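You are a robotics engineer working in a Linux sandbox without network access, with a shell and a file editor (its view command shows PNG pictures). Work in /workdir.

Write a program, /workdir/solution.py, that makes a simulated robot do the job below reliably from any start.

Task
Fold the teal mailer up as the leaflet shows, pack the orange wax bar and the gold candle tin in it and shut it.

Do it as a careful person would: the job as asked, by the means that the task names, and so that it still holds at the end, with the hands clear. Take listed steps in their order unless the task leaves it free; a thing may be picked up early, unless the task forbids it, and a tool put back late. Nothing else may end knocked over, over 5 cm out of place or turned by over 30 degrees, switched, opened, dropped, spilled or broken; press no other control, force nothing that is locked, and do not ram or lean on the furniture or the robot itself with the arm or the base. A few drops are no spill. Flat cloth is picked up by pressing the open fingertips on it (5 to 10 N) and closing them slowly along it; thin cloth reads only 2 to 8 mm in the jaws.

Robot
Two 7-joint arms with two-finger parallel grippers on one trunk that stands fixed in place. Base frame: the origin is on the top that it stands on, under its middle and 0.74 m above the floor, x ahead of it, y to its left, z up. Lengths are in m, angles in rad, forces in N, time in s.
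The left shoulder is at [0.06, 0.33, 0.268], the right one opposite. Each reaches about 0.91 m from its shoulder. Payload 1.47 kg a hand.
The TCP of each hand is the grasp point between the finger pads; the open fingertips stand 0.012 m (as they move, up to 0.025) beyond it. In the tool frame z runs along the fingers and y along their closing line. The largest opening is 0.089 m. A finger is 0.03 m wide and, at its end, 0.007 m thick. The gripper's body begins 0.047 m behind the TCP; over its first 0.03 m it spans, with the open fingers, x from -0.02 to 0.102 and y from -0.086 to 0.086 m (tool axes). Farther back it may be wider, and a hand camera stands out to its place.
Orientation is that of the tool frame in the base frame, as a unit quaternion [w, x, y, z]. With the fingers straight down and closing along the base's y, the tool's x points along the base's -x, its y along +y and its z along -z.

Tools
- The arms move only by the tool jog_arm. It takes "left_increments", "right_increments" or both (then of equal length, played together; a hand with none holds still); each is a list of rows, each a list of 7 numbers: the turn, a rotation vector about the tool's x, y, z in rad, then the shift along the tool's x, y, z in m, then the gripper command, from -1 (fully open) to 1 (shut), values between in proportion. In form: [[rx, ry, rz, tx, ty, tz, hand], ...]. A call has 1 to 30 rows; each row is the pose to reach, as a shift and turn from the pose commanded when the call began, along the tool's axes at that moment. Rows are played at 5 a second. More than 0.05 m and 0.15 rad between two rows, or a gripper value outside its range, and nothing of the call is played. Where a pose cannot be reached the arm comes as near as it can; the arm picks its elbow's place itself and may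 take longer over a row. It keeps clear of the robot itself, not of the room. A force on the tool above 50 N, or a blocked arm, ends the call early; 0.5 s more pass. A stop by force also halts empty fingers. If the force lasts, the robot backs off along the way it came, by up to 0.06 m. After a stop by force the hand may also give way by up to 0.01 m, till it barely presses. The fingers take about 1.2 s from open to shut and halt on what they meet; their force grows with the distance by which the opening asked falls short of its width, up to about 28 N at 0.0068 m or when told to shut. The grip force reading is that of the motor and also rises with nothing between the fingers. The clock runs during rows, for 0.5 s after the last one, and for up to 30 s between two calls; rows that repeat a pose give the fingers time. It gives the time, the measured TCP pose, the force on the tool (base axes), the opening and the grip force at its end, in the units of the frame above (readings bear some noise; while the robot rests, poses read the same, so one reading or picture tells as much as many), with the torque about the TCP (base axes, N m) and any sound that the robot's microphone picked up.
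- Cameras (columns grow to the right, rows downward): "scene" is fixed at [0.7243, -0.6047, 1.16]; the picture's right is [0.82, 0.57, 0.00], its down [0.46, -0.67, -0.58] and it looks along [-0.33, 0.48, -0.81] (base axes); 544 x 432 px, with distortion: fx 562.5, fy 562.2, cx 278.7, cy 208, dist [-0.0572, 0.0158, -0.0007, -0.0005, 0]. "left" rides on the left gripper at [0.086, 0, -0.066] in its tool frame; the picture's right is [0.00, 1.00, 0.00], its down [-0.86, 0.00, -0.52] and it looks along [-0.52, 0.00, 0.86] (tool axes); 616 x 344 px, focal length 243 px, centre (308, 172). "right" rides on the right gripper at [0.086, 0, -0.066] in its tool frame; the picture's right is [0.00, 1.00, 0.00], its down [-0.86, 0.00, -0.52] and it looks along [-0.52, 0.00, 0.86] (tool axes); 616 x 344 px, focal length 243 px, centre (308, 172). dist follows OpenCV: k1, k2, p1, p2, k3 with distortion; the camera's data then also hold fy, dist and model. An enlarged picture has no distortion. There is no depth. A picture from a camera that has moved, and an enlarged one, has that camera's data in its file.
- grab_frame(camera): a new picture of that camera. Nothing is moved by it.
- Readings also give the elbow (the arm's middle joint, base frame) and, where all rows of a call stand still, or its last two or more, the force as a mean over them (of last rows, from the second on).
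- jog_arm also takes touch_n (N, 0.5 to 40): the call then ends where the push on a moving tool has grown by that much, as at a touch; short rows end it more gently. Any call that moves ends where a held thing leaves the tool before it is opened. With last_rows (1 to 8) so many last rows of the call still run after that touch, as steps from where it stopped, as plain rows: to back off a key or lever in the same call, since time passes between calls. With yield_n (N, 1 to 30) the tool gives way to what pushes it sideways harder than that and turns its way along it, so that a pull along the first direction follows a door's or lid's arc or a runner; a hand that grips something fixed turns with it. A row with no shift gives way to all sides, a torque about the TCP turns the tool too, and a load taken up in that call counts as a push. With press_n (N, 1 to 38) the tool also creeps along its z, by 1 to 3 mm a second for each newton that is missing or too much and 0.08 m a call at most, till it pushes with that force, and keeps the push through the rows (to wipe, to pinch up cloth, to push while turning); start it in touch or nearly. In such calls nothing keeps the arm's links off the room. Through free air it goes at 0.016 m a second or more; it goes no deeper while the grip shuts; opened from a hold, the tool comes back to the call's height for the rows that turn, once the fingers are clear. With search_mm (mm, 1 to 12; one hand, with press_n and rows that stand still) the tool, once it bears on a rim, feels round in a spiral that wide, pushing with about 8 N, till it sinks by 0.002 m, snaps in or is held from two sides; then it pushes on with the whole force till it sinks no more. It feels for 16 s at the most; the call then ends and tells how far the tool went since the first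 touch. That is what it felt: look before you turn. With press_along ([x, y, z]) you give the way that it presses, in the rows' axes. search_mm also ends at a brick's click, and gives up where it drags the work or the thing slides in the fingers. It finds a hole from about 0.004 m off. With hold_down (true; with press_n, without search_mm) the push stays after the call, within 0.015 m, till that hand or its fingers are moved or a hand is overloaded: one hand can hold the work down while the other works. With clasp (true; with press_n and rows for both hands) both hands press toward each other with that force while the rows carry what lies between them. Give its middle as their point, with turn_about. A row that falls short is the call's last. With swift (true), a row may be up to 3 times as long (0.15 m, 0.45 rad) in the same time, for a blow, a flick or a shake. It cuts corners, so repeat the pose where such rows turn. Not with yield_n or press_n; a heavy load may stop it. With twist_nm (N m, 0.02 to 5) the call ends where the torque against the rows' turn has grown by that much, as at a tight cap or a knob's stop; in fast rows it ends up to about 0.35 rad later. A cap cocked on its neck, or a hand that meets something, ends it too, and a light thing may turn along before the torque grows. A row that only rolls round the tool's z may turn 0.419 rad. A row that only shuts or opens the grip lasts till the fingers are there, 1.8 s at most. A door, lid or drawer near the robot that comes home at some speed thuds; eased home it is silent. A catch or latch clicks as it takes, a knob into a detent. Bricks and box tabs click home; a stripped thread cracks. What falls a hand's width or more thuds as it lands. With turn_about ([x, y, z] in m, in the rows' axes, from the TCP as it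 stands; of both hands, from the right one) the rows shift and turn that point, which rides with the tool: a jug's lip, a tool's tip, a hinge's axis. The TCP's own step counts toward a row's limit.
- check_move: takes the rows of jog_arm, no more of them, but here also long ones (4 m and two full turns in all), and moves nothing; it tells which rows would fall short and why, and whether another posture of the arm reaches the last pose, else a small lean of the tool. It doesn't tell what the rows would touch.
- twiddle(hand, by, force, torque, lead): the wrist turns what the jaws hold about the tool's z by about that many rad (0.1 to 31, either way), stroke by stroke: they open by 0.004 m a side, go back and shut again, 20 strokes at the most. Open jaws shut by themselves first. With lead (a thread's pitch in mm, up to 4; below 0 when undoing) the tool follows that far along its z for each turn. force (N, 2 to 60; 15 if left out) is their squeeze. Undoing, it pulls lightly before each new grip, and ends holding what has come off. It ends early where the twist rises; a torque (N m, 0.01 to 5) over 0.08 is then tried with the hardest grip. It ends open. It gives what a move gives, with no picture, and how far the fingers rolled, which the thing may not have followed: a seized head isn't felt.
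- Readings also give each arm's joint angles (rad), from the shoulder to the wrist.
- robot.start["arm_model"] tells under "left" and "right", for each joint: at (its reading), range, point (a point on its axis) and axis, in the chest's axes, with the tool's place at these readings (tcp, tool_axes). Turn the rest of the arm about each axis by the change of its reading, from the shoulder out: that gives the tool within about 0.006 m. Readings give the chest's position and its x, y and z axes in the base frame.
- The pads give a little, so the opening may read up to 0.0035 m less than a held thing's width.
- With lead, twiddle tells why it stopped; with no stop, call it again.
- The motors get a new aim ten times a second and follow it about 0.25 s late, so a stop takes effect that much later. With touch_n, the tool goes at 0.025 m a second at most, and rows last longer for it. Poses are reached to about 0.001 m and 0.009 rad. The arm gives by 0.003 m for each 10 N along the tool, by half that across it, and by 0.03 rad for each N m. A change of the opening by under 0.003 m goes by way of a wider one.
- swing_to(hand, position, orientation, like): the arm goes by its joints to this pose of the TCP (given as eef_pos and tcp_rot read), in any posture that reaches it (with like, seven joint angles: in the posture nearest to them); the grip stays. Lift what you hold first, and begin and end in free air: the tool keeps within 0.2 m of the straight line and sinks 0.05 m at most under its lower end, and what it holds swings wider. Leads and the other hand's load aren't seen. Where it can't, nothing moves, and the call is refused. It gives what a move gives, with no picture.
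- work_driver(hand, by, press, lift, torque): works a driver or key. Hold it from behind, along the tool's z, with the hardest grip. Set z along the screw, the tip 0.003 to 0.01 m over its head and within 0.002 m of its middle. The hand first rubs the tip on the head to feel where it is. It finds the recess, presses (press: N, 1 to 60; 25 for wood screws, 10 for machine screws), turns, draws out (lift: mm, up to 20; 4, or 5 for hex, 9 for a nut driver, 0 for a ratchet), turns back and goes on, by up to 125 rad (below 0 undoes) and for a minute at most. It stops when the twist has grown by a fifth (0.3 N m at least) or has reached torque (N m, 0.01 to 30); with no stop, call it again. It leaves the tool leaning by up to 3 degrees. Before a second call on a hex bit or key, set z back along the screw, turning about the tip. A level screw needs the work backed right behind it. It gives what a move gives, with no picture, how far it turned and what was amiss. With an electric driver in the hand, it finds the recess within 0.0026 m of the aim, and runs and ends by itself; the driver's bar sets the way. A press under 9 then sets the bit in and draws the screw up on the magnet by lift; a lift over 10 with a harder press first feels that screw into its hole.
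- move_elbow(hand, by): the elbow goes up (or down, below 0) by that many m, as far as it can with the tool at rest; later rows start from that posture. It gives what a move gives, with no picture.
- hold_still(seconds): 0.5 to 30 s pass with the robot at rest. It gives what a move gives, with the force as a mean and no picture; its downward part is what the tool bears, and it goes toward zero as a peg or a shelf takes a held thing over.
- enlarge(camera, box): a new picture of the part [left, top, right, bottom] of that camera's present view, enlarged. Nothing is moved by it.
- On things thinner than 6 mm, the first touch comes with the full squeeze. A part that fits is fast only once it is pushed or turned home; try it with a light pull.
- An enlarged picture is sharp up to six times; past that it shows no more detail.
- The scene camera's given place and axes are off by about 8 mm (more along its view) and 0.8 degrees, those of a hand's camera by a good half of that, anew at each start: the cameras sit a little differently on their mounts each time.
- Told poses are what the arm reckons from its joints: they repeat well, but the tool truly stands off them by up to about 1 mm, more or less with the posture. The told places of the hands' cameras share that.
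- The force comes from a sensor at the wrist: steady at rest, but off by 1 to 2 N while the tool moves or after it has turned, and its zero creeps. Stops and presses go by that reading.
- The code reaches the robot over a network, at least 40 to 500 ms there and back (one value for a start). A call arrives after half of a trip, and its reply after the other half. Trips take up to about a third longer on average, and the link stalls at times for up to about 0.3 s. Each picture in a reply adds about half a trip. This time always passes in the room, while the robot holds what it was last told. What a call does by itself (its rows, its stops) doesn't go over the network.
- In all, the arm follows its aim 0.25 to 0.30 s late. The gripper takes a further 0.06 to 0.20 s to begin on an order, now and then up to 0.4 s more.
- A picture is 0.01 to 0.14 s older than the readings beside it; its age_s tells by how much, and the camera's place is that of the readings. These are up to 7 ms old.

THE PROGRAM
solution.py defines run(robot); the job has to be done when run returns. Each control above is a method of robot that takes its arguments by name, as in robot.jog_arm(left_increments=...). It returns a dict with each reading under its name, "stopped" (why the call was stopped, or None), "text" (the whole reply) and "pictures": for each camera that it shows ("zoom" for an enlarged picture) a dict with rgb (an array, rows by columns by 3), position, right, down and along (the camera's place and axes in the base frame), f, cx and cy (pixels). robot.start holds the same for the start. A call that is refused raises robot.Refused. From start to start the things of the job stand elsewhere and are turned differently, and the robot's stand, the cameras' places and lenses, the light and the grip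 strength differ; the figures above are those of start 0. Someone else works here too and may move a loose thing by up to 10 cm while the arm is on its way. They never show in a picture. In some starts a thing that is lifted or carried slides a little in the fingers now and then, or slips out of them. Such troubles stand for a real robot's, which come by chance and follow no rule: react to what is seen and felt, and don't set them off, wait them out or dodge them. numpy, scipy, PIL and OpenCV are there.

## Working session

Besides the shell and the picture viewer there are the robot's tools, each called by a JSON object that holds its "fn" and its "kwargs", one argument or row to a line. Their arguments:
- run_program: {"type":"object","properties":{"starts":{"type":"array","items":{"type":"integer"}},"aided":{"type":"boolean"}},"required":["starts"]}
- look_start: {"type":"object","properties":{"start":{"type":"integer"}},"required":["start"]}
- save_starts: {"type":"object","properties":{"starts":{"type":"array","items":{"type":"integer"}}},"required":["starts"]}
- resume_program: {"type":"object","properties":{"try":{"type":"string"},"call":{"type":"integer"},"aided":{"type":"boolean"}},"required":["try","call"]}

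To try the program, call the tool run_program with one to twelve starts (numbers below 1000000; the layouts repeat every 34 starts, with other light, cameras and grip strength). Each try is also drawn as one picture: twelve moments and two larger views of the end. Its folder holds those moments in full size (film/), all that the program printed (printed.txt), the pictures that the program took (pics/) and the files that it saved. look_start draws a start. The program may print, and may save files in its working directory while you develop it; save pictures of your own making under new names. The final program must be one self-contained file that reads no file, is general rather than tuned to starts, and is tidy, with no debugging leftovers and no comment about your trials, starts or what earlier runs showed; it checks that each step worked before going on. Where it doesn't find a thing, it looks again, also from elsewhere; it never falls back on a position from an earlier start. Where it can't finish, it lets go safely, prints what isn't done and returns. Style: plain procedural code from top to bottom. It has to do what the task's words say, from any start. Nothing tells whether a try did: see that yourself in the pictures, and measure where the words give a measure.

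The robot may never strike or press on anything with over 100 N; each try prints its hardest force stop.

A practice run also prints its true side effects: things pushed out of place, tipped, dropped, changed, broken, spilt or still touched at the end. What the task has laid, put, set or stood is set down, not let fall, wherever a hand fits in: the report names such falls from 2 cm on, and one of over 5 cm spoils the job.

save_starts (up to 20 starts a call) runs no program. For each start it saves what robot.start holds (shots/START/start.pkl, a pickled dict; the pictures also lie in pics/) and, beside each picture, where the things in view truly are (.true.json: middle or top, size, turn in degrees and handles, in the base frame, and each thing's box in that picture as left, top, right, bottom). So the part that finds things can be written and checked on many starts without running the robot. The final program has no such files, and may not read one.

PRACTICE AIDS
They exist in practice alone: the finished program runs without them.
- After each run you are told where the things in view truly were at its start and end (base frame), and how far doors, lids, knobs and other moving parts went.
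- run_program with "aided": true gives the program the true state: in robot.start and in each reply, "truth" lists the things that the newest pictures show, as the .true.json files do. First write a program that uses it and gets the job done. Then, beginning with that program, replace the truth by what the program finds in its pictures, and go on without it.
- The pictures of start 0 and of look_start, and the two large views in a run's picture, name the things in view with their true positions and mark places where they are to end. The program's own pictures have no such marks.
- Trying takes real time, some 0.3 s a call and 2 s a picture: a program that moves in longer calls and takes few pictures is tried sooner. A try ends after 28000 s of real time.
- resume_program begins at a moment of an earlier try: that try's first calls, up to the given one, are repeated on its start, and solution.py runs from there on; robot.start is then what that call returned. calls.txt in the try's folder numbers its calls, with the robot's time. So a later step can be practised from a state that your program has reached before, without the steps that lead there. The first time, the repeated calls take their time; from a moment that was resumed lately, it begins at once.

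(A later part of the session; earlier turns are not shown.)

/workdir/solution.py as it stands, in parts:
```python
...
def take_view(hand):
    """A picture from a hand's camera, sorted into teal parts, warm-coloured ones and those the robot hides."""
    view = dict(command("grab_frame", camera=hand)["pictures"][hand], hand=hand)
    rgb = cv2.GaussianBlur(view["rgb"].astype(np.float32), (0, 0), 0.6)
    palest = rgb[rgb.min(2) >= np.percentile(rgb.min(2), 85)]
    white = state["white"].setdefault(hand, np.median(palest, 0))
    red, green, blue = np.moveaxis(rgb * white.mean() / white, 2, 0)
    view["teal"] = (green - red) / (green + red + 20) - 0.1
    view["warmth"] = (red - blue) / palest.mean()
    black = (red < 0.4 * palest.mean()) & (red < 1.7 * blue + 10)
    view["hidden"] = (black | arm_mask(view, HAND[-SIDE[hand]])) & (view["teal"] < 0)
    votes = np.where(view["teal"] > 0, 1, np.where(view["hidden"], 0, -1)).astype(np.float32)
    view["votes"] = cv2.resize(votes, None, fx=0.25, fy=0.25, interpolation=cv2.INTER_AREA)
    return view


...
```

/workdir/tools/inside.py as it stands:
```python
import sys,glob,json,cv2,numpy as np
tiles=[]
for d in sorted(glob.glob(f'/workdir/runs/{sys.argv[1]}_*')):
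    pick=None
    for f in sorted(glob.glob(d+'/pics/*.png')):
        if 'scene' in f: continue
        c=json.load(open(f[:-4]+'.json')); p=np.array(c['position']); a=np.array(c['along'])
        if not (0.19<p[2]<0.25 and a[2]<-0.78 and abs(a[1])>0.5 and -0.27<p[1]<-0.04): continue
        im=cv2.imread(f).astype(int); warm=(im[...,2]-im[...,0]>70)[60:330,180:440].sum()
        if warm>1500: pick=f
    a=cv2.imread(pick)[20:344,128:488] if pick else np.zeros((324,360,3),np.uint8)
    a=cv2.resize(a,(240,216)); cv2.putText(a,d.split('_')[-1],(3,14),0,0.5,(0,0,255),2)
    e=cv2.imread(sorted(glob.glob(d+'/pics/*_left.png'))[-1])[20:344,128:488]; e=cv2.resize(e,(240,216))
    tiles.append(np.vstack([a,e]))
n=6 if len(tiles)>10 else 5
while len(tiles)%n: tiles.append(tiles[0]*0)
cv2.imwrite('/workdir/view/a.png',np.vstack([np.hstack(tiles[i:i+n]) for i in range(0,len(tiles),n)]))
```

```bash
cd /workdir && cp solution.py final_070.py && rm -rf prog_070 && cp -r prog prog_070 && tools/mk 3 && python tools/inside.py 070; sed -n 95,255p runs/070_start214/calls.txt | tr '\n' ';' | sed 's/jog_arm/j/g; s/grab_frame/G/g; s/ s / /g'
```

```text
95 139.5 j;96 139.6 G;97 141.6 j;98 146.1 swing_to;99 148.2 j;100 149.8 j;101 150.9 swing_to;102 151.9 swing_to;103 151.9 G;104 152.1 G;105 153.2 j;106 155.2 j;107 156.4 j;108 158.4 j;109 159.3 swing_to;110 160.6 j;111 161.4 swing_to;112 162.4 j;113 163.6 j;114 164.7 swing_to;115 164.7 G;116 164.9 G;117 166.7 j;118 166.7 G;119 166.9 G;120 168.5 j;121 170.1 j;122 171.3 j;123 171.4 G;124 171.5 G;125 178.3 j;126 181.3 j;127 184.5 j;128 185.8 j;129 186.6 j;130 188.3 j;131 189.7 j;132 192.5 j;133 193.9 j;134 194.0 G;135 197.2 j;136 199.4 j;137 200.4 j;138 201.4 j;139 202.2 j;140 208.8 hold_still;141 210.8 j;142 213.0 j;143 215.0 j;144 219.7 swing_to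;145 221.5 j;146 223.2 j;147 224.6 swing_to;148 225.6 swing_to;149 225.6 G;150 225.8 G;151 227.2 j;152 229.2 j;153 230.4 j;154 232.4 j;155 233.4 swing_to;156 234.8 j;157 235.7 swing_to;158 236.9 j;159 238.1 j;160 239.2 swing_to;161 239.3 G;162 239.4 G;163 241.2 j;164 241.2 G;165 241.4 G;166 243.1 j;167 245.3 j;168 245.3 G;169 245.5 G;170 247.2 j;171 247.2 G;172 247.4 G;173 249.3 j;174 250.9 j;175 253.5 j;176 254.6 swing_to;177 254.7 G;178 254.8 G;179 256.5 j;180 258.3 j;181 260.0 j;182 260.1 G;183 260.2 G;184 262.1 j;185 263.8 j;186 264.8 j;187 264.8 G;188 265.0 G;189 272.1 j;190 275.1 j;191 278.3 j;192 279.5 j;193 280.4 j;194 282.1 j;195 283.5 j;196 286.3 j;197 287.7 j;198 288.7 j;199 289.5 j;200 289.6 G;201 292.8 j;202 295.0 j;203 296.1 j;204 296.9 j;205 303.5 hold_still;206 305.5 j;207 307.7 j;208 309.7 j;209 314.4 swing_to;210 316.2 j;211 317.8 j;212 318.9 swing_to;213 319.9 swing_to;214 320.0 G;215 320.1 G;216 320.2 G;217 320.4 G;218 326.1 j;219 326.2 G;220 326.3 G;221 327.9 j;222 329.5 j;223 331.9 j;224 332.0 G;225 332.1 G;226 334.7 j;227 340.9 j;228 345.4 hold_still;229 348.9 j;230 351.3 j;231 355.7 j;232 360.2 hold_still;233 363.6 j;234 363.7 G;235 365.4 j;236 365.5 G;237 365.6 G;238 368.0 j;239 369.4 j;240 374.8 j;241 375.9 swing_to;242 377.2 j;243 377.3 G;244 377.4 G;245 379.0 j;246 380.4 j;247 382.4 j;248 382.5 G;249 382.6 G;250 385.2 j;251 391.4 j;252 396.0 hold_still;253 399.4 j;254 401.8 j;255 406.2 j;
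```

{"fn": "run_program", "kwargs": {
  "starts": [214],
  "aided": true
}}

```text
start 214: the program ran to its end; ended at 183 s after 122 calls; force stops 0; side effects: none; picture: runs/071_start214/film.png
truly, at the start (base frame, m): teal mailer middle [0.263, -0.04, 0.002], turned 102.0 degrees; orange wax bar middle [0.346, 0.266, 0.009], turned 85.0 degrees; teal mailer inside top [0.259, -0.04, 0.003], turned 102.0 degrees; gold candle tin middle [0.101, 0.129, 0.01], turned -174.0 degrees; teal mailer front wall middle [0.349, -0.021, 0.002], turned to 0.0 degrees (shut 90.0, open 0.0); teal mailer left front ear middle [0.373, -0.139, 0.002], turned to -0.0 degrees (shut 90.0, open 0.0); teal mailer left outer wall middle [0.29, -0.167, 0.002], turned to 0.0 degrees (shut 90.0, open 0.0); teal mailer left wall top middle [0.297, -0.201, 0.002], turned to 0.0 degrees (shut 90.0, open 0.0); teal mailer right front ear middle [0.323, 0.096, 0.002], turned to -0.0 degrees (shut 90.0, open 0.0); teal mailer left inner wall middle [0.304, -0.234, 0.002], turned to 0.0 degrees (shut 90.0, open 0.0); teal mailer back wall middle [0.177, -0.058, 0.002], turned to -0.0 degrees (shut 90.0, open 0.0); teal mailer right outer wall middle [0.236, 0.088, 0.002], turned to -0.0 degrees (shut 90.0, open 0.0); teal mailer left back ear middle [0.203, -0.175, 0.002], turned to 0.0 degrees (shut 90.0, open 0.0); teal mailer right wall top middle [0.229, 0.122, 0.002], turned to 0.0 degrees (shut 90.0, open 0.0); teal mailer right back ear middle [0.154, 0.06, 0.002], turned to 0.0 degrees (shut 90.0, open 0.0); teal mailer right inner wall middle [0.222, 0.155, 0.002], turned to 0.0 degrees (shut 90.0, open 0.0)
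truly, at the end (base frame, m): teal mailer middle [0.345, -0.133, 0.002], turned 92.0 degrees; orange wax bar middle [0.346, 0.266, 0.009], turned 85.0 degrees; teal mailer inside top [0.341, -0.133, 0.003], turned 92.0 degrees; gold candle tin middle [0.101, 0.129, 0.01], turned -174.0 degrees; teal mailer left lid wing middle [0.288, -0.245, 0.12], turned to 0.0 degrees (shut 90.0, open 0.0); teal mailer right front ear middle [0.402, -0.011, 0.031], turned to -1.1 degrees (shut 90.0, open 0.0); teal mailer left front ear middle [0.41, -0.251, 0.031], turned to -1.1 degrees (shut 90.0, open 0.0); teal mailer right lid wing middle [0.28, -0.025, 0.12], turned to -2.6 degrees (shut 90.0, open 0.0); teal mailer left wall top middle [0.351, -0.298, 0.002], turned to 0.0 degrees (shut 90.0, open 0.0); teal mailer left inner wall middle [0.352, -0.332, 0.002], turned to -0.0 degrees (shut 90.0, open 0.0); teal mailer right wall top middle [0.34, 0.032, 0.002], turned to 0.6 degrees (shut 90.0, open 0.0); teal mailer right inner wall middle [0.339, 0.066, 0.002], turned to -0.0 degrees (shut 90.0, open 0.0); teal mailer left outer wall middle [0.35, -0.263, 0.002], turned to 0.0 degrees (shut 90.0, open 0.0); teal mailer right outer wall middle [0.341, -0.003, 0.002], turned to 0.0 degrees (shut 90.0, open 0.0); teal mailer left back ear middle [0.285, -0.254, 0.031], turned to -14.9 degrees (shut 90.0, open 0.0); teal mailer right back ear middle [0.277, -0.016, 0.031], turned to -14.9 degrees (shut 90.0, open 0.0)
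truly, parts that move: teal mailer front wall turns from 90 (shut) to 0 (open) degrees: 0 at the start, 0 to 140.9 on the way, 82 at the end; teal mailer left front ear turns from 90 (shut) to 0 (open) degrees: -0 at the start, -12.4 to -0 on the way, -1.1 at the end; teal mailer left outer wall turns from 90 (shut) to 0 (open) degrees: 0 at the start, 0 to 0.1 on the way, 0 at the end; teal mailer left wall top turns from 90 (shut) to 0 (open) degrees: 0 at the start, 0 to 0 on the way, 0 at the end; teal mailer right front ear turns from 90 (shut) to 0 (open) degrees: -0 at the start, -12.4 to -0 on the way, -1.1 at the end; teal mailer left inner wall turns from 90 (shut) to 0 (open) degrees: 0 at the start, 0 to 0 on the way, -0 at the end; teal mailer back wall turns from 90 (shut) to 0 (open) degrees: -0 at the start, -1.2 to 149.5 on the way, 87.5 at the end; teal mailer right outer wall turns from 90 (shut) to 0 (open) degrees: -0 at the start, -0.1 to 2.4 on the way, 0 at the end
```

```bash
cd /workdir && sed -n 45,97p runs/070_start214/calls.txt | tr '\n' ';' | sed 's/jog_arm/j/g; s/grab_frame/G/g; s/ s / /g'; echo; sed -n '/^== 2/,$p' runs/071_start214/say.txt | cut -c1-170; cat tools/m.py
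```

```text
45 64.3 j;46 66.0 j;47 67.8 j;48 69.0 j;49 69.1 G;50 69.2 G;51 72.1 j;52 72.1 G;53 72.3 G;54 74.2 j;55 75.0 j;56 76.4 j;57 82.6 j;58 83.6 j;59 84.6 j;60 91.2 hold_still;61 93.4 j;62 96.6 j;63 97.9 swing_to;64 98.0 G;65 98.1 G;66 99.7 j;67 99.7 G;68 99.9 G;69 101.4 j;70 103.0 j;71 104.2 j;72 105.5 swing_to;73 105.5 G;74 105.7 G;75 107.2 j;76 108.8 j;77 110.6 j;78 110.7 G;79 110.8 G;80 112.3 j;81 114.0 j;82 115.0 j;83 115.0 G;84 115.2 G;85 121.9 j;86 125.0 j;87 128.4 j;88 129.7 j;89 130.5 j;90 132.1 j;91 133.5 j;92 136.3 j;93 137.7 j;94 138.7 j;95 139.5 j;96 139.6 G;97 141.6 j;
== 2 raise_back_wall call 72 edge 402.0 F=83 M(325 -136 2 99 0) bar(346 266 9 85 0) tin(101 129 10 -174 0)
73 108s approach R |  
75   fit 0.96 (325.6 -136.4 98.8) d(0 1 -0) err(0.6 -0.4 -0.2) fe+=-5 fe-=-2
76 110s hold_front R |  
77 112s hold_front R g2.9 | F=90 
78 113s slide_to L R g2.9 | M(361 -136 2 90 0) 
79 114s slide_to swing_to left |  
81   fit 0.94 (359.7 -136.4 90.3) d(-2 -1 0) err(-1.3 -0.4 0.3) fe+=-0 fe-=-2
82 116s let_go R | F=83 
83 118s let_go R |  
84 119s approach L |  
86   fit 0.91 (360.8 -137.3 90.6) d(1 -1 0) err(-0.2 -1.3 0.6) front=84 fe+=-1
87 121s hold_front L |  
88 123s hold_front L g2.9 | F=90 
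89 124s slide_to L g2.9 R | M(384 -133 2 90 0) 
91   fit 0.85 (384.0 -134.9 90.1) d(-0 0 0) err(-0.0 -0.9 0.1) fe-=-0
92 131s raise_back_w R |  
93 134s raise_back_w R |  
94 137s raise_back_w L g2.9 | M(389 -133 13 90 39) 
95 138s raise_back_w R q(1.4 -0.7 0.5 3.0 -0.5 1.0 -1.0) |  
96 139s raise_back_w L g2.9 | M(388 -134 11 90 32) 
97 141s raise_back_w L g2.9 R | F=88 M(348 -134 31 90 30) 
98 144s raise_back_w L | F=82 
99 146s raise_back_w L |  
100 148s raise_back_w L e(-1 -0 5) Fl(0 3 12) | B=19 o+=2 lid=13 tk=4 M(343 -134 16 91 11) 
101 149s press_down L e(-3 -1 6) Fl(-2 2 11) | B=30 M(341 -134 9 91 4) 
102 149s press_down L e(-4 -2 8) Fl(-3 2 15) | B=35 M(341 -134 6 91 2) 
103 150s press_down L e(-5 -3 11) Fl(-2 3 22) |  
   check back 35 (0 -652 -976)
105 154s raise_back_w Fl(-2 3 21) R | B=96 o+=-0 lid=5 tk=1 M(341 -134 2 91 0) 
106 156s raise_back_w Fl(-2 2 21) R | B=135 lid=1 w+=-3 
107 157s overfold Fl(-2 2 21) R e(0 3 1) Fr(-2 8 10) | B=140 be-=-5 be+=-6 M(343 -134 2 91 0) 
108 158s overfold Fl(-1 1 21) R e(0 4 4) Fr(-4 10 17) | B=144 be-=-13 be+=-13 M(345 -134 2 92 0) 
109 159s overfold Fl(-1 1 21) R e(1 4 5) Fr(-4 12 18) | B=146 be-=-19 be+=-19 
110 165s overfold hold_still  | B=150 be-=-33 be+=-33 w+=-8 
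111 167s raise_back_w Fl(-1 0 21) R | B=122 be-=-15 be+=-15 w+=-3 
112 169s raise_back_w Fl(-0 1 22) R |  
113 172s raise_back_w L R | B=88 
114 176s raise_back_w swing_to right |  
115 178s raise_back_w R |  
116 180s raise_back_w L R |  
117 181s raise_back_w swing_to left |  
118 182s raise_back_w swing_to right |  
   check back 85 (0 -524 -1223 -1345 -1322)
122   fit 0.78 (344.5 -134.3 92.0) d(1 1 2) err(-0.5 -1.3 0.0) front=90 fe+=-0 fe-=0 lid=-1 be+=-15 be-=-14 back=88
== END call 122 F=82 B=88 be-=-15 be+=-15 w+=-3 M(345 -133 2 92 0) bar(346 266 9 85 0) tin(101 129 10 -174 0)
import sys,glob,cv2,numpy as np,os
# m.py run cols scale pattern...
run=sorted(glob.glob(f'/workdir/runs/{sys.argv[1]}*'))[-1] if sys.argv[1]!='l' else sorted(glob.glob('/workdir/runs/*'),key=os.path.getmtime)[-1]
cols=int(sys.argv[2]); sc=float(sys.argv[3]); F=[]
for p in sys.argv[4:]: F+=sorted(glob.glob(f'{run}/{p}*.png' if '/' in p else f'{run}/pics/{p}*.png'))
I=[]
for f in F:
    im=cv2.imread(f); im=cv2.resize(im,None,fx=sc,fy=sc,interpolation=cv2.INTER_AREA if sc<1 else cv2.INTER_CUBIC); cv2.putText(im,os.path.basename(f)[:-4],(3,14),0,0.5,(0,255,255),1); I.append(im)
h=max(i.shape[0] for i in I); w=max(i.shape[1] for i in I); rows=(len(I)+cols-1)//cols
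O=np.zeros((rows*h,cols*w,3),np.uint8)
for k,i in enumerate(I): O[k//cols*h:k//cols*h+i.shape[0],k%cols*w:k%cols*w+i.shape[1]]=i
cv2.imwrite('/workdir/view/a.png',O); print(run,len(I),O.shape)
```

View /workdir/view/a.png

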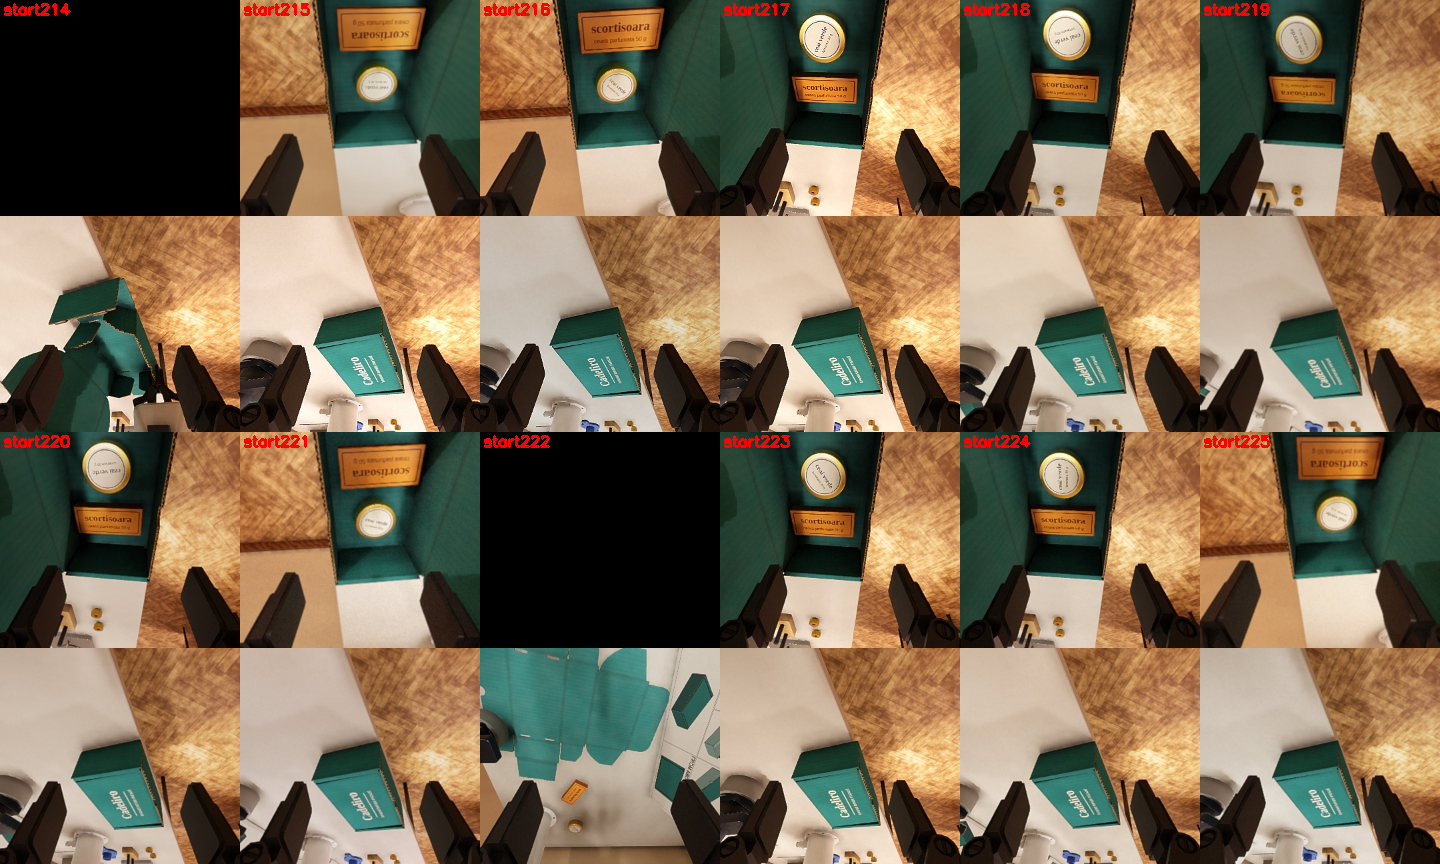

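```bash
cd /workdir && cat > tools/probe.py <<'E'
def run(robot):
    s=robot.start
    print({k:s[k] for k in ('left_eef_pos','left_finger_gap','left_force','left_torque','right_eef_pos','right_force','stopped') if k in s})
    print([l for l in s['text'].split('\n') if not l.startswith(('left','right','chest','truth'))][:6])
    T={}
    for c in ('scene','left','right'):
        r=robot.grab_frame(camera=c)
        for t in r.get('truth') or []: T[t['name']]=t
    for k,t in T.items():
        if k=='teal mailer': print(t['centre'],t['yaw'],t['tilt'])
        elif 'now' in t and abs(t['now'])>2: print(k,t['now'])
E
cp tools/probe.py solution.py
```

```text
(no output)
```

{"fn": "resume_program", "kwargs": {
  "try": "070_start214",
  "call": 87,
  "aided": true
}}

```text
start 214: the program ran to its end; ended at 129 s after 3 calls; force stops 0; side effects: post box front is still touched; picture: runs/072_start214/film.png
truly, at the start (base frame, m): teal mailer middle [0.263, -0.04, 0.002], turned 102.0 degrees; orange wax bar middle [0.346, 0.266, 0.009], turned 85.0 degrees; teal mailer inside top [0.259, -0.04, 0.003], turned 102.0 degrees; gold candle tin middle [0.101, 0.129, 0.01], turned -174.0 degrees; teal mailer front wall middle [0.349, -0.021, 0.002], turned to 0.0 degrees (shut 90.0, open 0.0); teal mailer left front ear middle [0.373, -0.139, 0.002], turned to -0.0 degrees (shut 90.0, open 0.0); teal mailer left outer wall middle [0.29, -0.167, 0.002], turned to 0.0 degrees (shut 90.0, open 0.0); teal mailer left wall top middle [0.297, -0.201, 0.002], turned to 0.0 degrees (shut 90.0, open 0.0); teal mailer right front ear middle [0.323, 0.096, 0.002], turned to -0.0 degrees (shut 90.0, open 0.0); teal mailer left inner wall middle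 [0.304, -0.234, 0.002], turned to 0.0 degrees (shut 90.0, open 0.0); teal mailer back wall middle [0.177, -0.058, 0.002], turned to -0.0 degrees (shut 90.0, open 0.0); teal mailer right outer wall middle [0.236, 0.088, 0.002], turned to -0.0 degrees (shut 90.0, open 0.0); teal mailer left back ear middle [0.203, -0.175, 0.002], turned to 0.0 degrees (shut 90.0, open 0.0); teal mailer right wall top middle [0.229, 0.122, 0.002], turned to 0.0 degrees (shut 90.0, open 0.0); teal mailer right back ear middle [0.154, 0.06, 0.002], turned to 0.0 degrees (shut 90.0, open 0.0); teal mailer right inner wall middle [0.222, 0.155, 0.002], turned to 0.0 degrees (shut 90.0, open 0.0)
truly, at the end (base frame, m): teal mailer middle [0.387, -0.133, 0.01], turned 90.0 degrees; orange wax bar middle [0.346, 0.266, 0.009], turned 85.0 degrees; teal mailer inside top [0.385, -0.133, 0.014], turned 90.0 degrees; gold candle tin middle [0.101, 0.129, 0.01], turned -174.0 degrees; teal mailer front wall middle [0.457, -0.133, 0.007], turned to 79.7 degrees (shut 90.0, open 0.0); teal mailer right front ear middle [0.455, -0.013, 0.007], turned to -1.1 degrees (shut 90.0, open 0.0); teal mailer tuck flap middle [0.159, -0.136, 0.128], turned to 0.1 degrees (shut 90.0, open 0.0); teal mailer right outer wall middle [0.386, -0.003, 0.011], turned to 0.2 degrees (shut 90.0, open 0.0); teal mailer right wall top middle [0.386, 0.031, 0.011], turned to -0.0 degrees (shut 90.0, open 0.0); teal mailer left front ear middle [0.457, -0.253, 0.006], turned to -1.1 degrees (shut 90.0, open 0.0); teal mailer back wall middle [0.31, -0.134, 0.052], turned to -1.6 degrees (shut 90.0, open 0.0); teal mailer right back ear middle [0.31, -0.014, 0.052], turned to 0.2 degrees (shut 90.0, open 0.0); teal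 mailer left outer wall middle [0.388, -0.263, 0.01], turned to 0.1 degrees (shut 90.0, open 0.0); teal mailer right inner wall middle [0.386, 0.066, 0.011], turned to -0.0 degrees (shut 90.0, open 0.0); teal mailer lid middle [0.233, -0.135, 0.091], turned to -0.4 degrees (shut 90.0, open 0.0); teal mailer right lid wing middle [0.232, -0.025, 0.092], turned to 0.2 degrees (shut 90.0, open 0.0)
truly, parts that move: teal mailer front wall turns from 90 (shut) to 0 (open) degrees: 0 at the start, 0 to 140.9 on the way, 79.7 at the end; teal mailer left front ear turns from 90 (shut) to 0 (open) degrees: -0 at the start, -12.3 to -0 on the way, -1.1 at the end; teal mailer left outer wall turns from 90 (shut) to 0 (open) degrees: 0 at the start, 0 to 0.1 on the way, 0.1 at the end; teal mailer left wall top turns from 90 (shut) to 0 (open) degrees: 0 at the start, 0 to 0 on the way, -0 at the end; teal mailer right front ear turns from 90 (shut) to 0 (open) degrees: -0 at the start, -12.3 to 0.1 on the way, -1.1 at the end; teal mailer left inner wall turns from 90 (shut) to 0 (open) degrees: 0 at the start, 0 to 0 on the way, -0 at the end; teal mailer back wall turns from 90 (shut) to 0 (open) degrees: -0 at the start, -1.6 to 0.1 on the way, -1.6 at the end; teal mailer right outer wall turns from 90 (shut) to 0 (open) degrees: -0 at the start, -0 to 0.3 on the way, 0.2 at the end
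{'left_eef_pos': [0.4639, -0.0992, 0.0166], 'left_finger_gap': 0.0029, 'left_force': [1.8, 0.2, 1.6], 'left_torque': [0.25, 0.01, -0.2], 'right_eef_pos': [0.0663, -0.123, 0.1674], 'right_force': [0.2, -0.1, -0.1], 'stopped': None}
['time_s: 128.4']
[0.387, -0.133, 0.01] 90.0 29
teal mailer front wall 79.8
```

```bash
cd /workdir && python - <<'E'
import glob,json,numpy as np
for d in sorted(glob.glob('runs/0[4-7]*')):
    try: L=[json.loads(l) for l in open(d+'/log.jsonl')]
    except Exception: continue
    out=[]
    for i,l in enumerate(L):
        r=l['r']
        if l['name']=='jog_arm' and 'left_increments' in l['args'] and len(l['args']['left_increments'])==13 and 'truth' in r and r['left_finger_gap']<0.005 and r['left_eef_pos'][2]<0.035 and r['left_finger_gap']>0.001:
            s=''
            for j in (i-1,i,i+1,i+2,i+3,i+4):
                if j>=len(L): break
                T={t['name']:t for t in L[j]['r'].get('truth') or []}
                s+=' %s/%s'%(T.get('teal mailer',{}).get('tilt'),T.get('teal mailer front wall',{}).get('now'))
            out.append(s+f" grip {r['left_gripper_force']} T{r['left_torque']}")
    if out: print(d[5:],*out)
E
```

```text
042_start13  0/89.9 26/77.2 26/77.4 26/83.6 23/81.3 5/73.2 grip 25.1 T[0.2, 0.71, -0.32]
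044_start1  0/89.9 40/90.7 40/90.8 33/90.9 31/88.5 30/81.2 grip 23.4 T[-0.25, 0.13, 0.13]
044_start13  0/89.7 33/85.2 34/85.8 32/91.2 27/85.6 12/77.8 grip 24.8 T[0.35, 0.46, 0.0]
044_start14  0/89.8 41/91.6 42/92.7 34/91.5 30/87.8 30/81.5 grip 24.8 T[-0.04, -0.03, 0.04]
056_start13  0/89.9 39/89.9 39/89.6 32/89.8 31/89.0 31/85.2 grip 25.3 T[-0.14, 0.57, 0.1]
056_start14  0/89.9 41/92.2 41/92.5 34/92.0 30/88.2 30/81.7 grip 24.9 T[-0.12, -0.03, 0.08]
056_start17  0/89.7 41/92.0 42/92.7 34/91.9 30/87.9 30/81.9 grip 25.1 T[-0.22, 0.08, 0.32]
058_start13  0/90.0 39/89.9 39/90.1 32/89.9 31/89.1 31/84.9 grip 25.3 T[-0.12, 0.63, 0.1]
058_start17  0/90.0 41/92.5 41/92.5 35/92.6 30/88.4 31/85.8 grip 25.0 T[-0.12, 0.15, 0.2]
058_start19  0/89.7 39/90.5 39/90.5 32/89.8 31/89.1 31/83.2 grip 24.8 T[-0.01, 0.04, 0.04]
058_start22  0/89.6 38/89.4 38/89.4 32/89.4 30/88.0 30/81.7 grip 21.5 T[0.66, -0.14, -0.67]
058_start24  0/90.0 43/93.6 43/93.5 35/93.2 30/88.2 30/80.8 grip 25.2 T[-0.02, -0.4, 0.02]
058_start28  0/90.0 41/91.3 41/91.5 33/91.2 30/88.4 31/82.9 grip 24.5 T[0.22, -0.12, -0.08]
058_start3  0/90.0 37/88.3 37/88.4 31/89.2 31/88.5 30/83.2 grip 25.0 T[0.05, -0.04, -0.05]
058_start33  0/90.1 42/92.7 42/92.8 34/92.2 31/88.2 30/81.3 grip 25.1 T[-0.06, 0.15, 0.08]
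058_start7  0/90.0 42/92.9 42/93.2 35/92.4 30/88.1 30/81.7 grip 22.7 T[-0.27, 0.1, 0.09]
059_start10  0/89.8 37/88.2 37/88.3 32/89.8 30/88.3 30/83.7 grip 21.7 T[-0.55, -0.18, 0.39]
059_start11  0/89.4 40/91.0 40/90.8 33/90.4 31/88.6 31/81.2 grip 25.0 T[-0.08, -0.29, 0.07]
059_start15  0/89.9 37/88.4 38/89.0 32/90.0 30/88.3 31/83.0 grip 24.8 T[0.06, 0.01, -0.05]
059_start23  0/90.0 37/87.7 37/88.4 31/89.0 30/88.4 30/82.0 grip 25.2 T[-0.21, -0.02, 0.22]
059_start29  0/89.9 39/90.2 39/90.3 32/89.8 31/88.6 31/85.4 grip 25.3 T[0.07, 0.1, -0.06]
059_start5  0/89.6 40/91.4 41/91.8 34/92.2 31/88.6 30/83.5 grip 20.4 T[0.07, -0.1, -0.02]
059_start6  0/89.8 40/91.0 41/91.5 33/91.3 30/88.1 30/83.6 grip 24.0 T[-0.18, 0.2, 0.07]
059_start7  0/89.7 43/93.7 44/94.9 36/93.9 30/88.0 30/81.9 grip 22.9 T[-0.33, 0.15, 0.22]
060_start0  0/89.8 39/89.6 39/90.4 33/91.0 30/88.0 30/81.9 grip 24.0 T[0.0, 0.01, 0.02]
060_start15  0/89.6 38/89.0 39/89.7 31/89.3 30/88.2 30/82.3 grip 25.3 T[0.07, -0.02, -0.1]
060_start2  0/89.7 40/90.6 40/90.9 33/90.6 31/88.4 30/82.9 grip 20.8 T[0.0, 0.1, 0.07]
060_start23  0/89.7 36/86.9 36/87.5 31/88.6 30/87.6 30/82.0 grip 24.8 T[-0.32, 0.0, 0.21]
060_start4  0/89.5 37/88.4 37/88.1 31/88.5 30/88.2 30/83.3 grip 25.3 T[0.11, 0.02, -0.05]
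060_start7  1/90.7 45/95.3 44/95.2 38/95.4 30/88.5 30/81.0 grip 23.0 T[0.02, 0.04, -0.06]
060_start8  0/89.8 39/90.5 40/91.0 33/90.5 30/88.0 30/82.9 grip 20.3 T[0.1, 0.08, 0.0]
060_start9  0/89.9 39/90.1 39/90.4 33/90.6 30/87.9 30/81.6 grip 25.4 T[0.22, -0.02, -0.19]
061_start10  0/89.8 38/89.0 38/89.2 31/89.3 30/88.4 31/83.6 grip 21.7 T[-0.45, -0.13, 0.35]
061_start12  0/89.9 40/91.1 41/91.6 34/91.7 30/88.2 31/83.8 grip 24.9 T[0.04, 0.08, -0.06]
061_start16  0/89.9 39/90.3 39/89.7 32/90.1 30/88.2 30/84.0 grip 25.5 T[-0.1, -0.16, 0.15]
061_start20  0/89.4 37/88.0 37/88.4 31/89.1 30/88.1 30/83.4 grip 25.3 T[0.24, 0.26, -0.09]
061_start21  0/89.3 38/88.6 37/87.7 31/89.4 30/88.1 30/81.7 grip 25.2 T[-0.03, -0.02, -0.02]
061_start23  0/90.0 37/88.0 37/87.9 31/89.1 30/88.3 30/81.6 grip 24.8 T[-0.17, 0.02, 0.18]
061_start25  0/89.9 44/94.7 44/94.9 36/94.5 31/88.6 30/84.4 grip 24.6 T[0.11, 0.06, -0.11]
061_start26  0/89.8 39/90.4 39/90.5 32/89.7 30/88.0 30/82.2 grip 24.8 T[0.19, -0.03, -0.21]
061_start45  0/89.8 36/87.5 37/87.7 30/88.2 30/88.2 30/80.8 grip 18.9 T[0.07, 0.03, -0.09]
061_start5  0/89.3 39/89.6 40/90.7 34/91.5 30/88.2 30/83.1 grip 20.1 T[0.1, -0.05, -0.04]
062_start23  0/90.3 38/88.6 38/88.7 32/89.3 31/88.5 31/82.0 grip 24.8 T[0.03, -0.04, 0.02]
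062_start25  0/90.3 46/96.7 46/96.8 38/95.9 30/88.3 30/85.6 grip 25.3 T[0.03, 0.06, -0.02]
062_start45  0/89.9 37/88.5 37/88.5 31/88.8 31/88.5 30/80.7 grip 19.3 T[-0.04, 0.0, 0.05]
065_start27  0/90.0 39/90.0 39/90.2 33/91.0 31/88.5 30/83.3 grip 25.2 T[0.05, 0.05, -0.04]
065_start30  0/89.6 36/87.3 37/87.7 31/88.3 30/87.6 30/82.6 grip 25.2 T[0.23, -0.11, -0.15]
065_start31  0/89.7 40/90.6 40/91.3 32/90.4 30/88.1 30/82.8 grip 25.6 T[0.18, -0.01, -0.14]
065_start32  0/89.9 39/90.2 39/90.1 32/90.3 31/88.5 30/83.6 grip 21.1 T[-0.03, 0.04, 0.03]
065_start39  0/89.6 40/91.3 41/91.6 34/91.9 31/88.6 31/84.0 grip 25.1 T[0.08, 0.03, -0.04]
065_start44  0/89.6 38/89.2 38/89.2 32/89.4 30/88.2 31/85.6 grip 25.0 T[-0.1, 0.12, 0.11]
065_start45  0/90.2 38/89.0 38/89.0 31/89.0 30/88.4 30/80.3 grip 19.0 T[0.06, 0.02, -0.1]
065_start46  0/89.8 40/90.5 39/90.5 32/90.3 31/88.3 30/81.7 grip 21.5 T[0.09, 0.14, -0.09]
065_start50  0/89.8 39/89.8 40/90.9 33/90.8 31/88.5 31/83.9 grip 17.5 T[0.01, -0.06, -0.02]
065_start54  0/90.1 38/88.8 38/89.0 31/89.1 30/88.4 30/85.0 grip 25.3 T[0.15, -0.1, -0.12]
065_start55  0/89.6 40/90.9 40/90.5 33/90.8 31/88.3 31/82.0 grip 25.2 T[-0.19, 0.07, 0.2]
065_start60  0/89.6 40/91.1 41/91.6 33/91.2 30/88.0 31/83.2 grip 20.6 T[0.07, 0.01, -0.03]
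069_start115  0/89.7 38/89.0 38/89.1 32/89.8 31/89.0 31/82.9 grip 25.3 T[0.09, 0.11, -0.05]
069_start116  0/89.7 39/90.0 39/90.3 31/89.5 30/88.5 30/81.4 grip 24.6 T[-0.18, -0.36, 0.12]
069_start117  0/89.7 40/91.2 41/91.9 33/90.9 30/88.3 31/82.2 grip 25.1 T[-0.06, 0.06, 0.17]
069_start119  0/89.8 37/88.4 38/89.1 31/89.3 30/88.2 30/84.4 grip 24.8 T[-0.01, -0.16, -0.03]
069_start121  0/90.0 40/90.7 40/90.8 33/90.9 31/89.0 31/83.3 grip 25.1 T[0.11, -0.09, -0.11]
069_start124  0/89.7 36/86.9 37/87.6 31/89.0 30/87.8 30/81.7 grip 19.4 T[-0.05, 0.0, 0.1]
069_start125  0/89.8 41/91.7 41/92.0 35/93.2 30/88.1 30/81.8 grip 22.5 T[-0.07, 0.21, 0.09]
069_start126  0/89.8 39/89.7 39/89.6 32/89.7 30/88.2 30/82.0 grip 24.7 T[0.23, 0.27, -0.22]
069_start127  0/89.9 40/90.9 40/91.3 33/90.5 31/88.3 31/84.4 grip 24.9 T[-0.06, 0.04, 0.05]
069_start130  0/89.7 37/88.1 36/87.7 31/89.0 30/88.5 30/83.3 grip 18.8 T[0.13, 0.06, -0.08]
069_start131  0/89.5 40/90.8 40/90.7 33/91.0 30/88.4 30/84.0 grip 24.1 T[0.12, -0.03, -0.07]
071_start214  0/89.8 39/90.1 39/90.3 32/89.6 30/87.9 30/82.2 grip 21.1 T[0.16, 0.01, -0.09]
```

```bash
cd /workdir && python - <<'E'
import json
L=[json.loads(l) for l in open('runs/071_start214/log.jsonl')]
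for l in L:
    if l['n'] in (93,94,95): print(l['n'],l['r']['left_eef_pos'],l['r']['right_eef_pos'],l['r']['left_force'])
E
python tools/m.py 070_start214 3 0.8 117_ 125_ 160_ 178_ 179_ film/06 233_ 249_ 250_
```

```text
93 [0.4403, -0.1001, 0.0522] [0.0666, -0.121, 0.1669] [-0.1, 0.0, -0.3]
94 [0.4645, -0.0991, 0.0167] [0.0668, -0.1209, 0.1671] [0.9, 0.7, 1.5]
95 [0.4645, -0.0993, 0.0167] [0.1478, -0.1212, 0.1306] [0.9, 0.4, 0.5]
/workdir/runs/070_start214 9 (960, 1536, 3)
```

View /workdir/view/a.png

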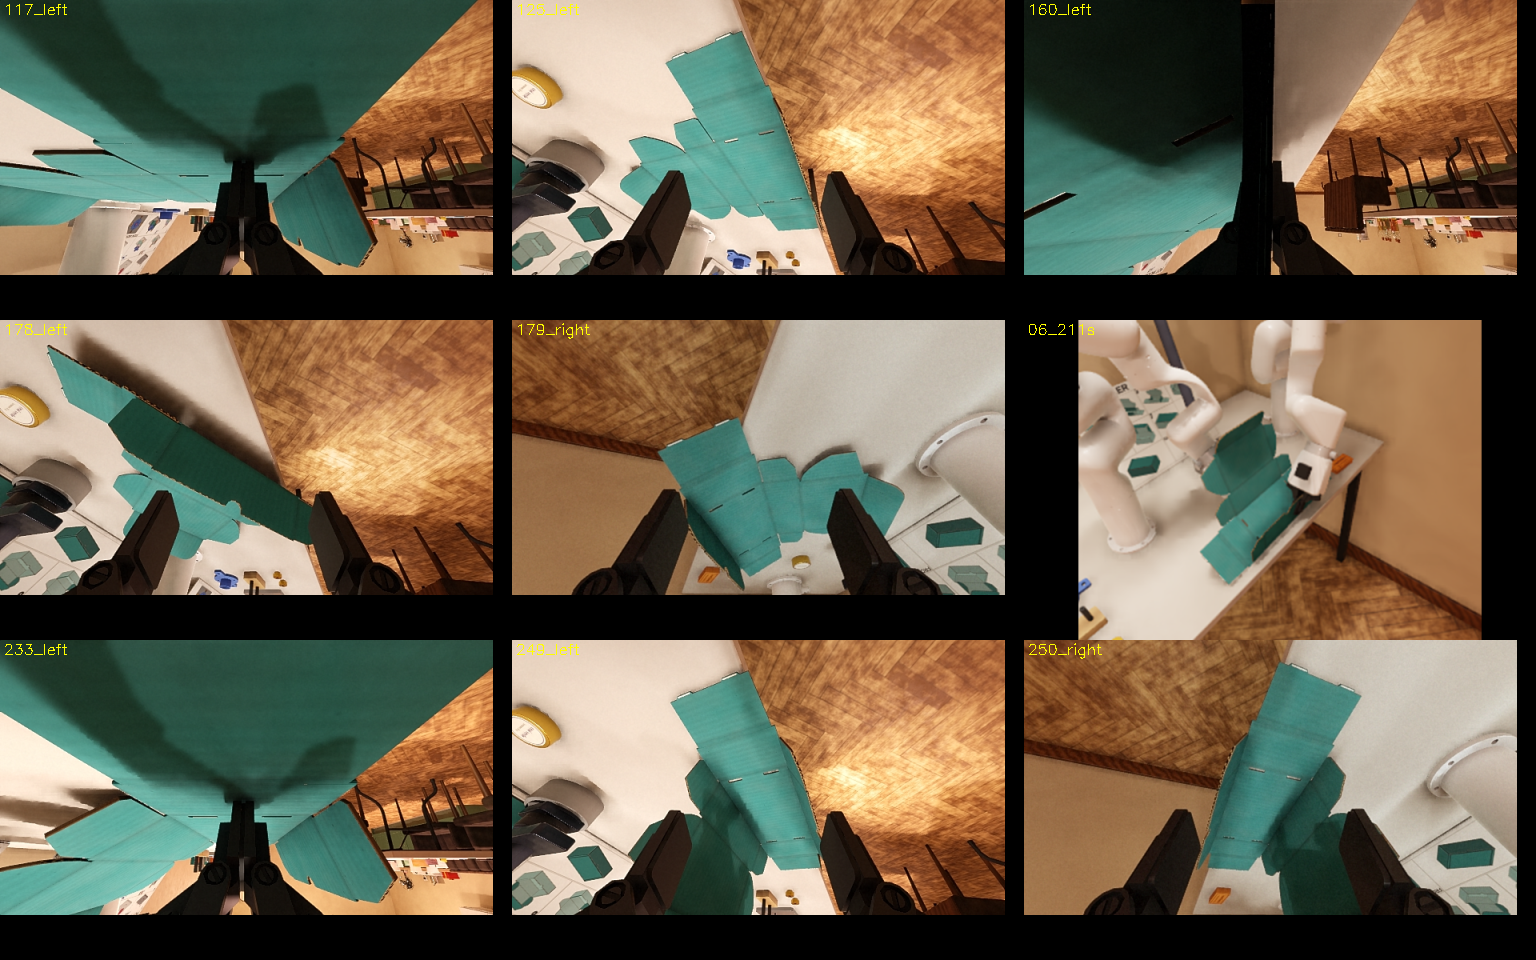

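{"fn": "resume_program", "kwargs": {
  "try": "070_start214",
  "call": 130,
  "aided": true
}}

```text
start 214: the program ran to its end; ended at 189 s after 3 calls; force stops 0; side effects: post box front is still touched; post box flap is still touched; picture: runs/073_start214/film.png
truly, at the start (base frame, m): teal mailer middle [0.263, -0.04, 0.002], turned 102.0 degrees; orange wax bar middle [0.346, 0.266, 0.009], turned 85.0 degrees; teal mailer inside top [0.259, -0.04, 0.003], turned 102.0 degrees; gold candle tin middle [0.101, 0.129, 0.01], turned -174.0 degrees; teal mailer front wall middle [0.349, -0.021, 0.002], turned to 0.0 degrees (shut 90.0, open 0.0); teal mailer left front ear middle [0.373, -0.139, 0.002], turned to -0.0 degrees (shut 90.0, open 0.0); teal mailer left outer wall middle [0.29, -0.167, 0.002], turned to 0.0 degrees (shut 90.0, open 0.0); teal mailer left wall top middle [0.297, -0.201, 0.002], turned to 0.0 degrees (shut 90.0, open 0.0); teal mailer right front ear middle [0.323, 0.096, 0.002], turned to -0.0 degrees (shut 90.0, open 0.0); teal mailer left inner wall middle [0.304, -0.234, 0.002], turned to 0.0 degrees (shut 90.0, open 0.0); teal mailer back wall middle [0.177, -0.058, 0.002], turned to -0.0 degrees (shut 90.0, open 0.0); teal mailer right outer wall middle [0.236, 0.088, 0.002], turned to -0.0 degrees (shut 90.0, open 0.0); teal mailer left back ear middle [0.203, -0.175, 0.002], turned to 0.0 degrees (shut 90.0, open 0.0); teal mailer right wall top middle [0.229, 0.122, 0.002], turned to 0.0 degrees (shut 90.0, open 0.0); teal mailer right back ear middle [0.154, 0.06, 0.002], turned to 0.0 degrees (shut 90.0, open 0.0); teal mailer right inner wall middle [0.222, 0.155, 0.002], turned to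 0.0 degrees (shut 90.0, open 0.0)
truly, at the end (base frame, m): teal mailer middle [0.346, -0.134, 0.028], turned 90.0 degrees; orange wax bar middle [0.346, 0.266, 0.009], turned 85.0 degrees; teal mailer inside top [0.343, -0.134, 0.031], turned 90.0 degrees; gold candle tin middle [0.101, 0.129, 0.01], turned -174.0 degrees; teal mailer tuck flap middle [0.132, -0.134, 0.159], turned to 41.3 degrees (shut 90.0, open 0.0); teal mailer front wall middle [0.413, -0.134, 0.029], turned to 84.8 degrees (shut 90.0, open 0.0); teal mailer right front ear middle [0.413, -0.014, 0.028], turned to -1.1 degrees (shut 90.0, open 0.0); teal mailer lid middle [0.191, -0.134, 0.108], turned to 0.3 degrees (shut 90.0, open 0.0); teal mailer right outer wall middle [0.346, -0.004, 0.028], turned to 0.2 degrees (shut 90.0, open 0.0); teal mailer right lid wing middle [0.191, -0.024, 0.108], turned to 0.2 degrees (shut 90.0, open 0.0); teal mailer right wall top middle [0.346, 0.031, 0.028], turned to 0.5 degrees (shut 90.0, open 0.0); teal mailer left lid wing middle [0.19, -0.244, 0.108], turned to 0.1 degrees (shut 90.0, open 0.0); teal mailer left front ear middle [0.413, -0.254, 0.027], turned to -1.1 degrees (shut 90.0, open 0.0); teal mailer back wall middle [0.267, -0.134, 0.068], turned to 0.5 degrees (shut 90.0, open 0.0); teal mailer right back ear middle [0.269, -0.014, 0.067], turned to 0.2 degrees (shut 90.0, open 0.0); teal mailer left outer wall middle [0.346, -0.264, 0.028], turned to 0.2 degrees (shut 90.0, open 0.0)
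truly, parts that move: teal mailer front wall turns from 90 (shut) to 0 (open) degrees: 0 at the start, 0 to 90.6 on the way, 84.8 at the end; teal mailer left front ear turns from 90 (shut) to 0 (open) degrees: -0 at the start, -1.1 to -0 on the way, -1.1 at the end; teal mailer left outer wall turns from 90 (shut) to 0 (open) degrees: 0 at the start, 0 to 0.2 on the way, 0.2 at the end; teal mailer left wall top turns from 90 (shut) to 0 (open) degrees: 0 at the start, 0 to 0 on the way, 0 at the end; teal mailer right front ear turns from 90 (shut) to 0 (open) degrees: -0 at the start, -1.1 to -0 on the way, -1.1 at the end; teal mailer left inner wall turns from 90 (shut) to 0 (open) degrees: 0 at the start, 0 to 0 on the way, 0 at the end; teal mailer back wall turns from 90 (shut) to 0 (open) degrees: -0 at the start, -8.1 to 3.1 on the way, 0.5 at the end; teal mailer right outer wall turns from 90 (shut) to 0 (open) degrees: -0 at the start, -0.1 to 0.2 on the way, 0.2 at the end
{'left_eef_pos': [0.4227, -0.1008, 0.0453], 'left_finger_gap': 0.0029, 'left_force': [0.2, 0.1, -0.3], 'left_torque': [-0.01, 0.02, 0.07], 'right_eef_pos': [0.1083, -0.1204, 0.1522], 'right_force': [0.1, -0.1, -0.2], 'stopped': None}
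['time_s: 188.3']
[0.346, -0.134, 0.028] 90.0 27
teal mailer tuck flap 41.3
teal mailer front wall 84.8
```

```bash
cd /workdir && ls runs/072_start214/pics; python tools/m.py 072_start214 2 1 '*left' '*right' '*scene'; grep -A9 -m1 'raise_back_w R' runs/042_start13/say.txt | cut -c1-150; grep -A7 -m1 'raise_back_w R' runs/044_start13/say.txt | cut -c1-150
```

```text
109_scene.json
109_scene.png
110_left.json
110_left.png
111_right.json
111_right.png
/workdir/runs/072_start214 3 (864, 1232, 3)
72 93s raise_back_w R e(-100 -214 7) q(1.1 -1.4 -0.4 3.0 -0.4 1.5 2.9) |  !!["row 6 (row 6: the arm would meet the robot's body; short by 0.016 m and 
73 96s raise_back_w L e(-1 -5 7) g3.2 Fl(0 -10 9) | F=77 B=-20 lid=-9 w-=-8 M(287 -150 9 90 26) 
74 97s raise_back_w Fl(0 -10 9) R e(-99 -132 43) q(1.1 -1.4 -0.4 3.0 -0.4 1.5 2.9) |  !!["row 1 (row 1: the arm would meet the robot's body; short by 
75 98s raise_back_w L e(-1 -2 3) g2.7 Fl(1 -8 4) | F=84 
76 99s raise_back_w L e(1 -36 -14) g3.2 Fl(1 -10 3) R e(-100 -171 22) q(1.1 -1.4 -0.4 3.0 -0.4 1.5 2.9) | F=81 B=-17 lid=-7 w-=-5 M(283 -150 10 91 23)
77 101s raise_back_w L e(0 -37 -11) | F=73 B=-6 lid=-0 w-=-1 M(289 -149 3 90 5) 
78 104s raise_back_w L e(1 -30 -17) q(-0.5 0.6 1.3 2.8 0.4 -0.2 1.8) |  
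79 106s raise_back_w L e(-1 -29 -2) q(-0.4 0.6 1.2 2.8 0.4 -0.3 1.8) Fl(12 6 47) | B=-0 t+=2 M(289 -150 2 90 0) 
81   fit 0.11 (239.3 -145.7 90.4) d(-1 4 0) err(-50.7 4.3 0.4) back=44
81   fit 0.33 (294.5 -148.2 88.4) d(-1 1 -1) err(4.5 1.8 -1.6) front=79 back=43
41 72s raise_back_w R |  
42 75s raise_back_w R |  
43 78s raise_back_w L e(3 -6 1) g3.2 Fl(3 -11 -0) | F=85 B=-16 lid=-15 M(294 -134 8 91 33) 
44 79s raise_back_w Fl(4 -10 -1) R | w-=-25 
45 80s raise_back_w L e(3 -5 -1) g3.2 Fl(3 -10 -1) | F=91 B=-13 
46 82s raise_back_w L g3.2 Fl(3 -6 -0) R | F=86 B=-4 lid=-4 M(249 -133 28 89 27) 
47 83s raise_back_w L | F=78 B=-2 lid=-2 w-=-14 M(247 -132 13 87 12) 
48 86s raise_back_w L |  
```

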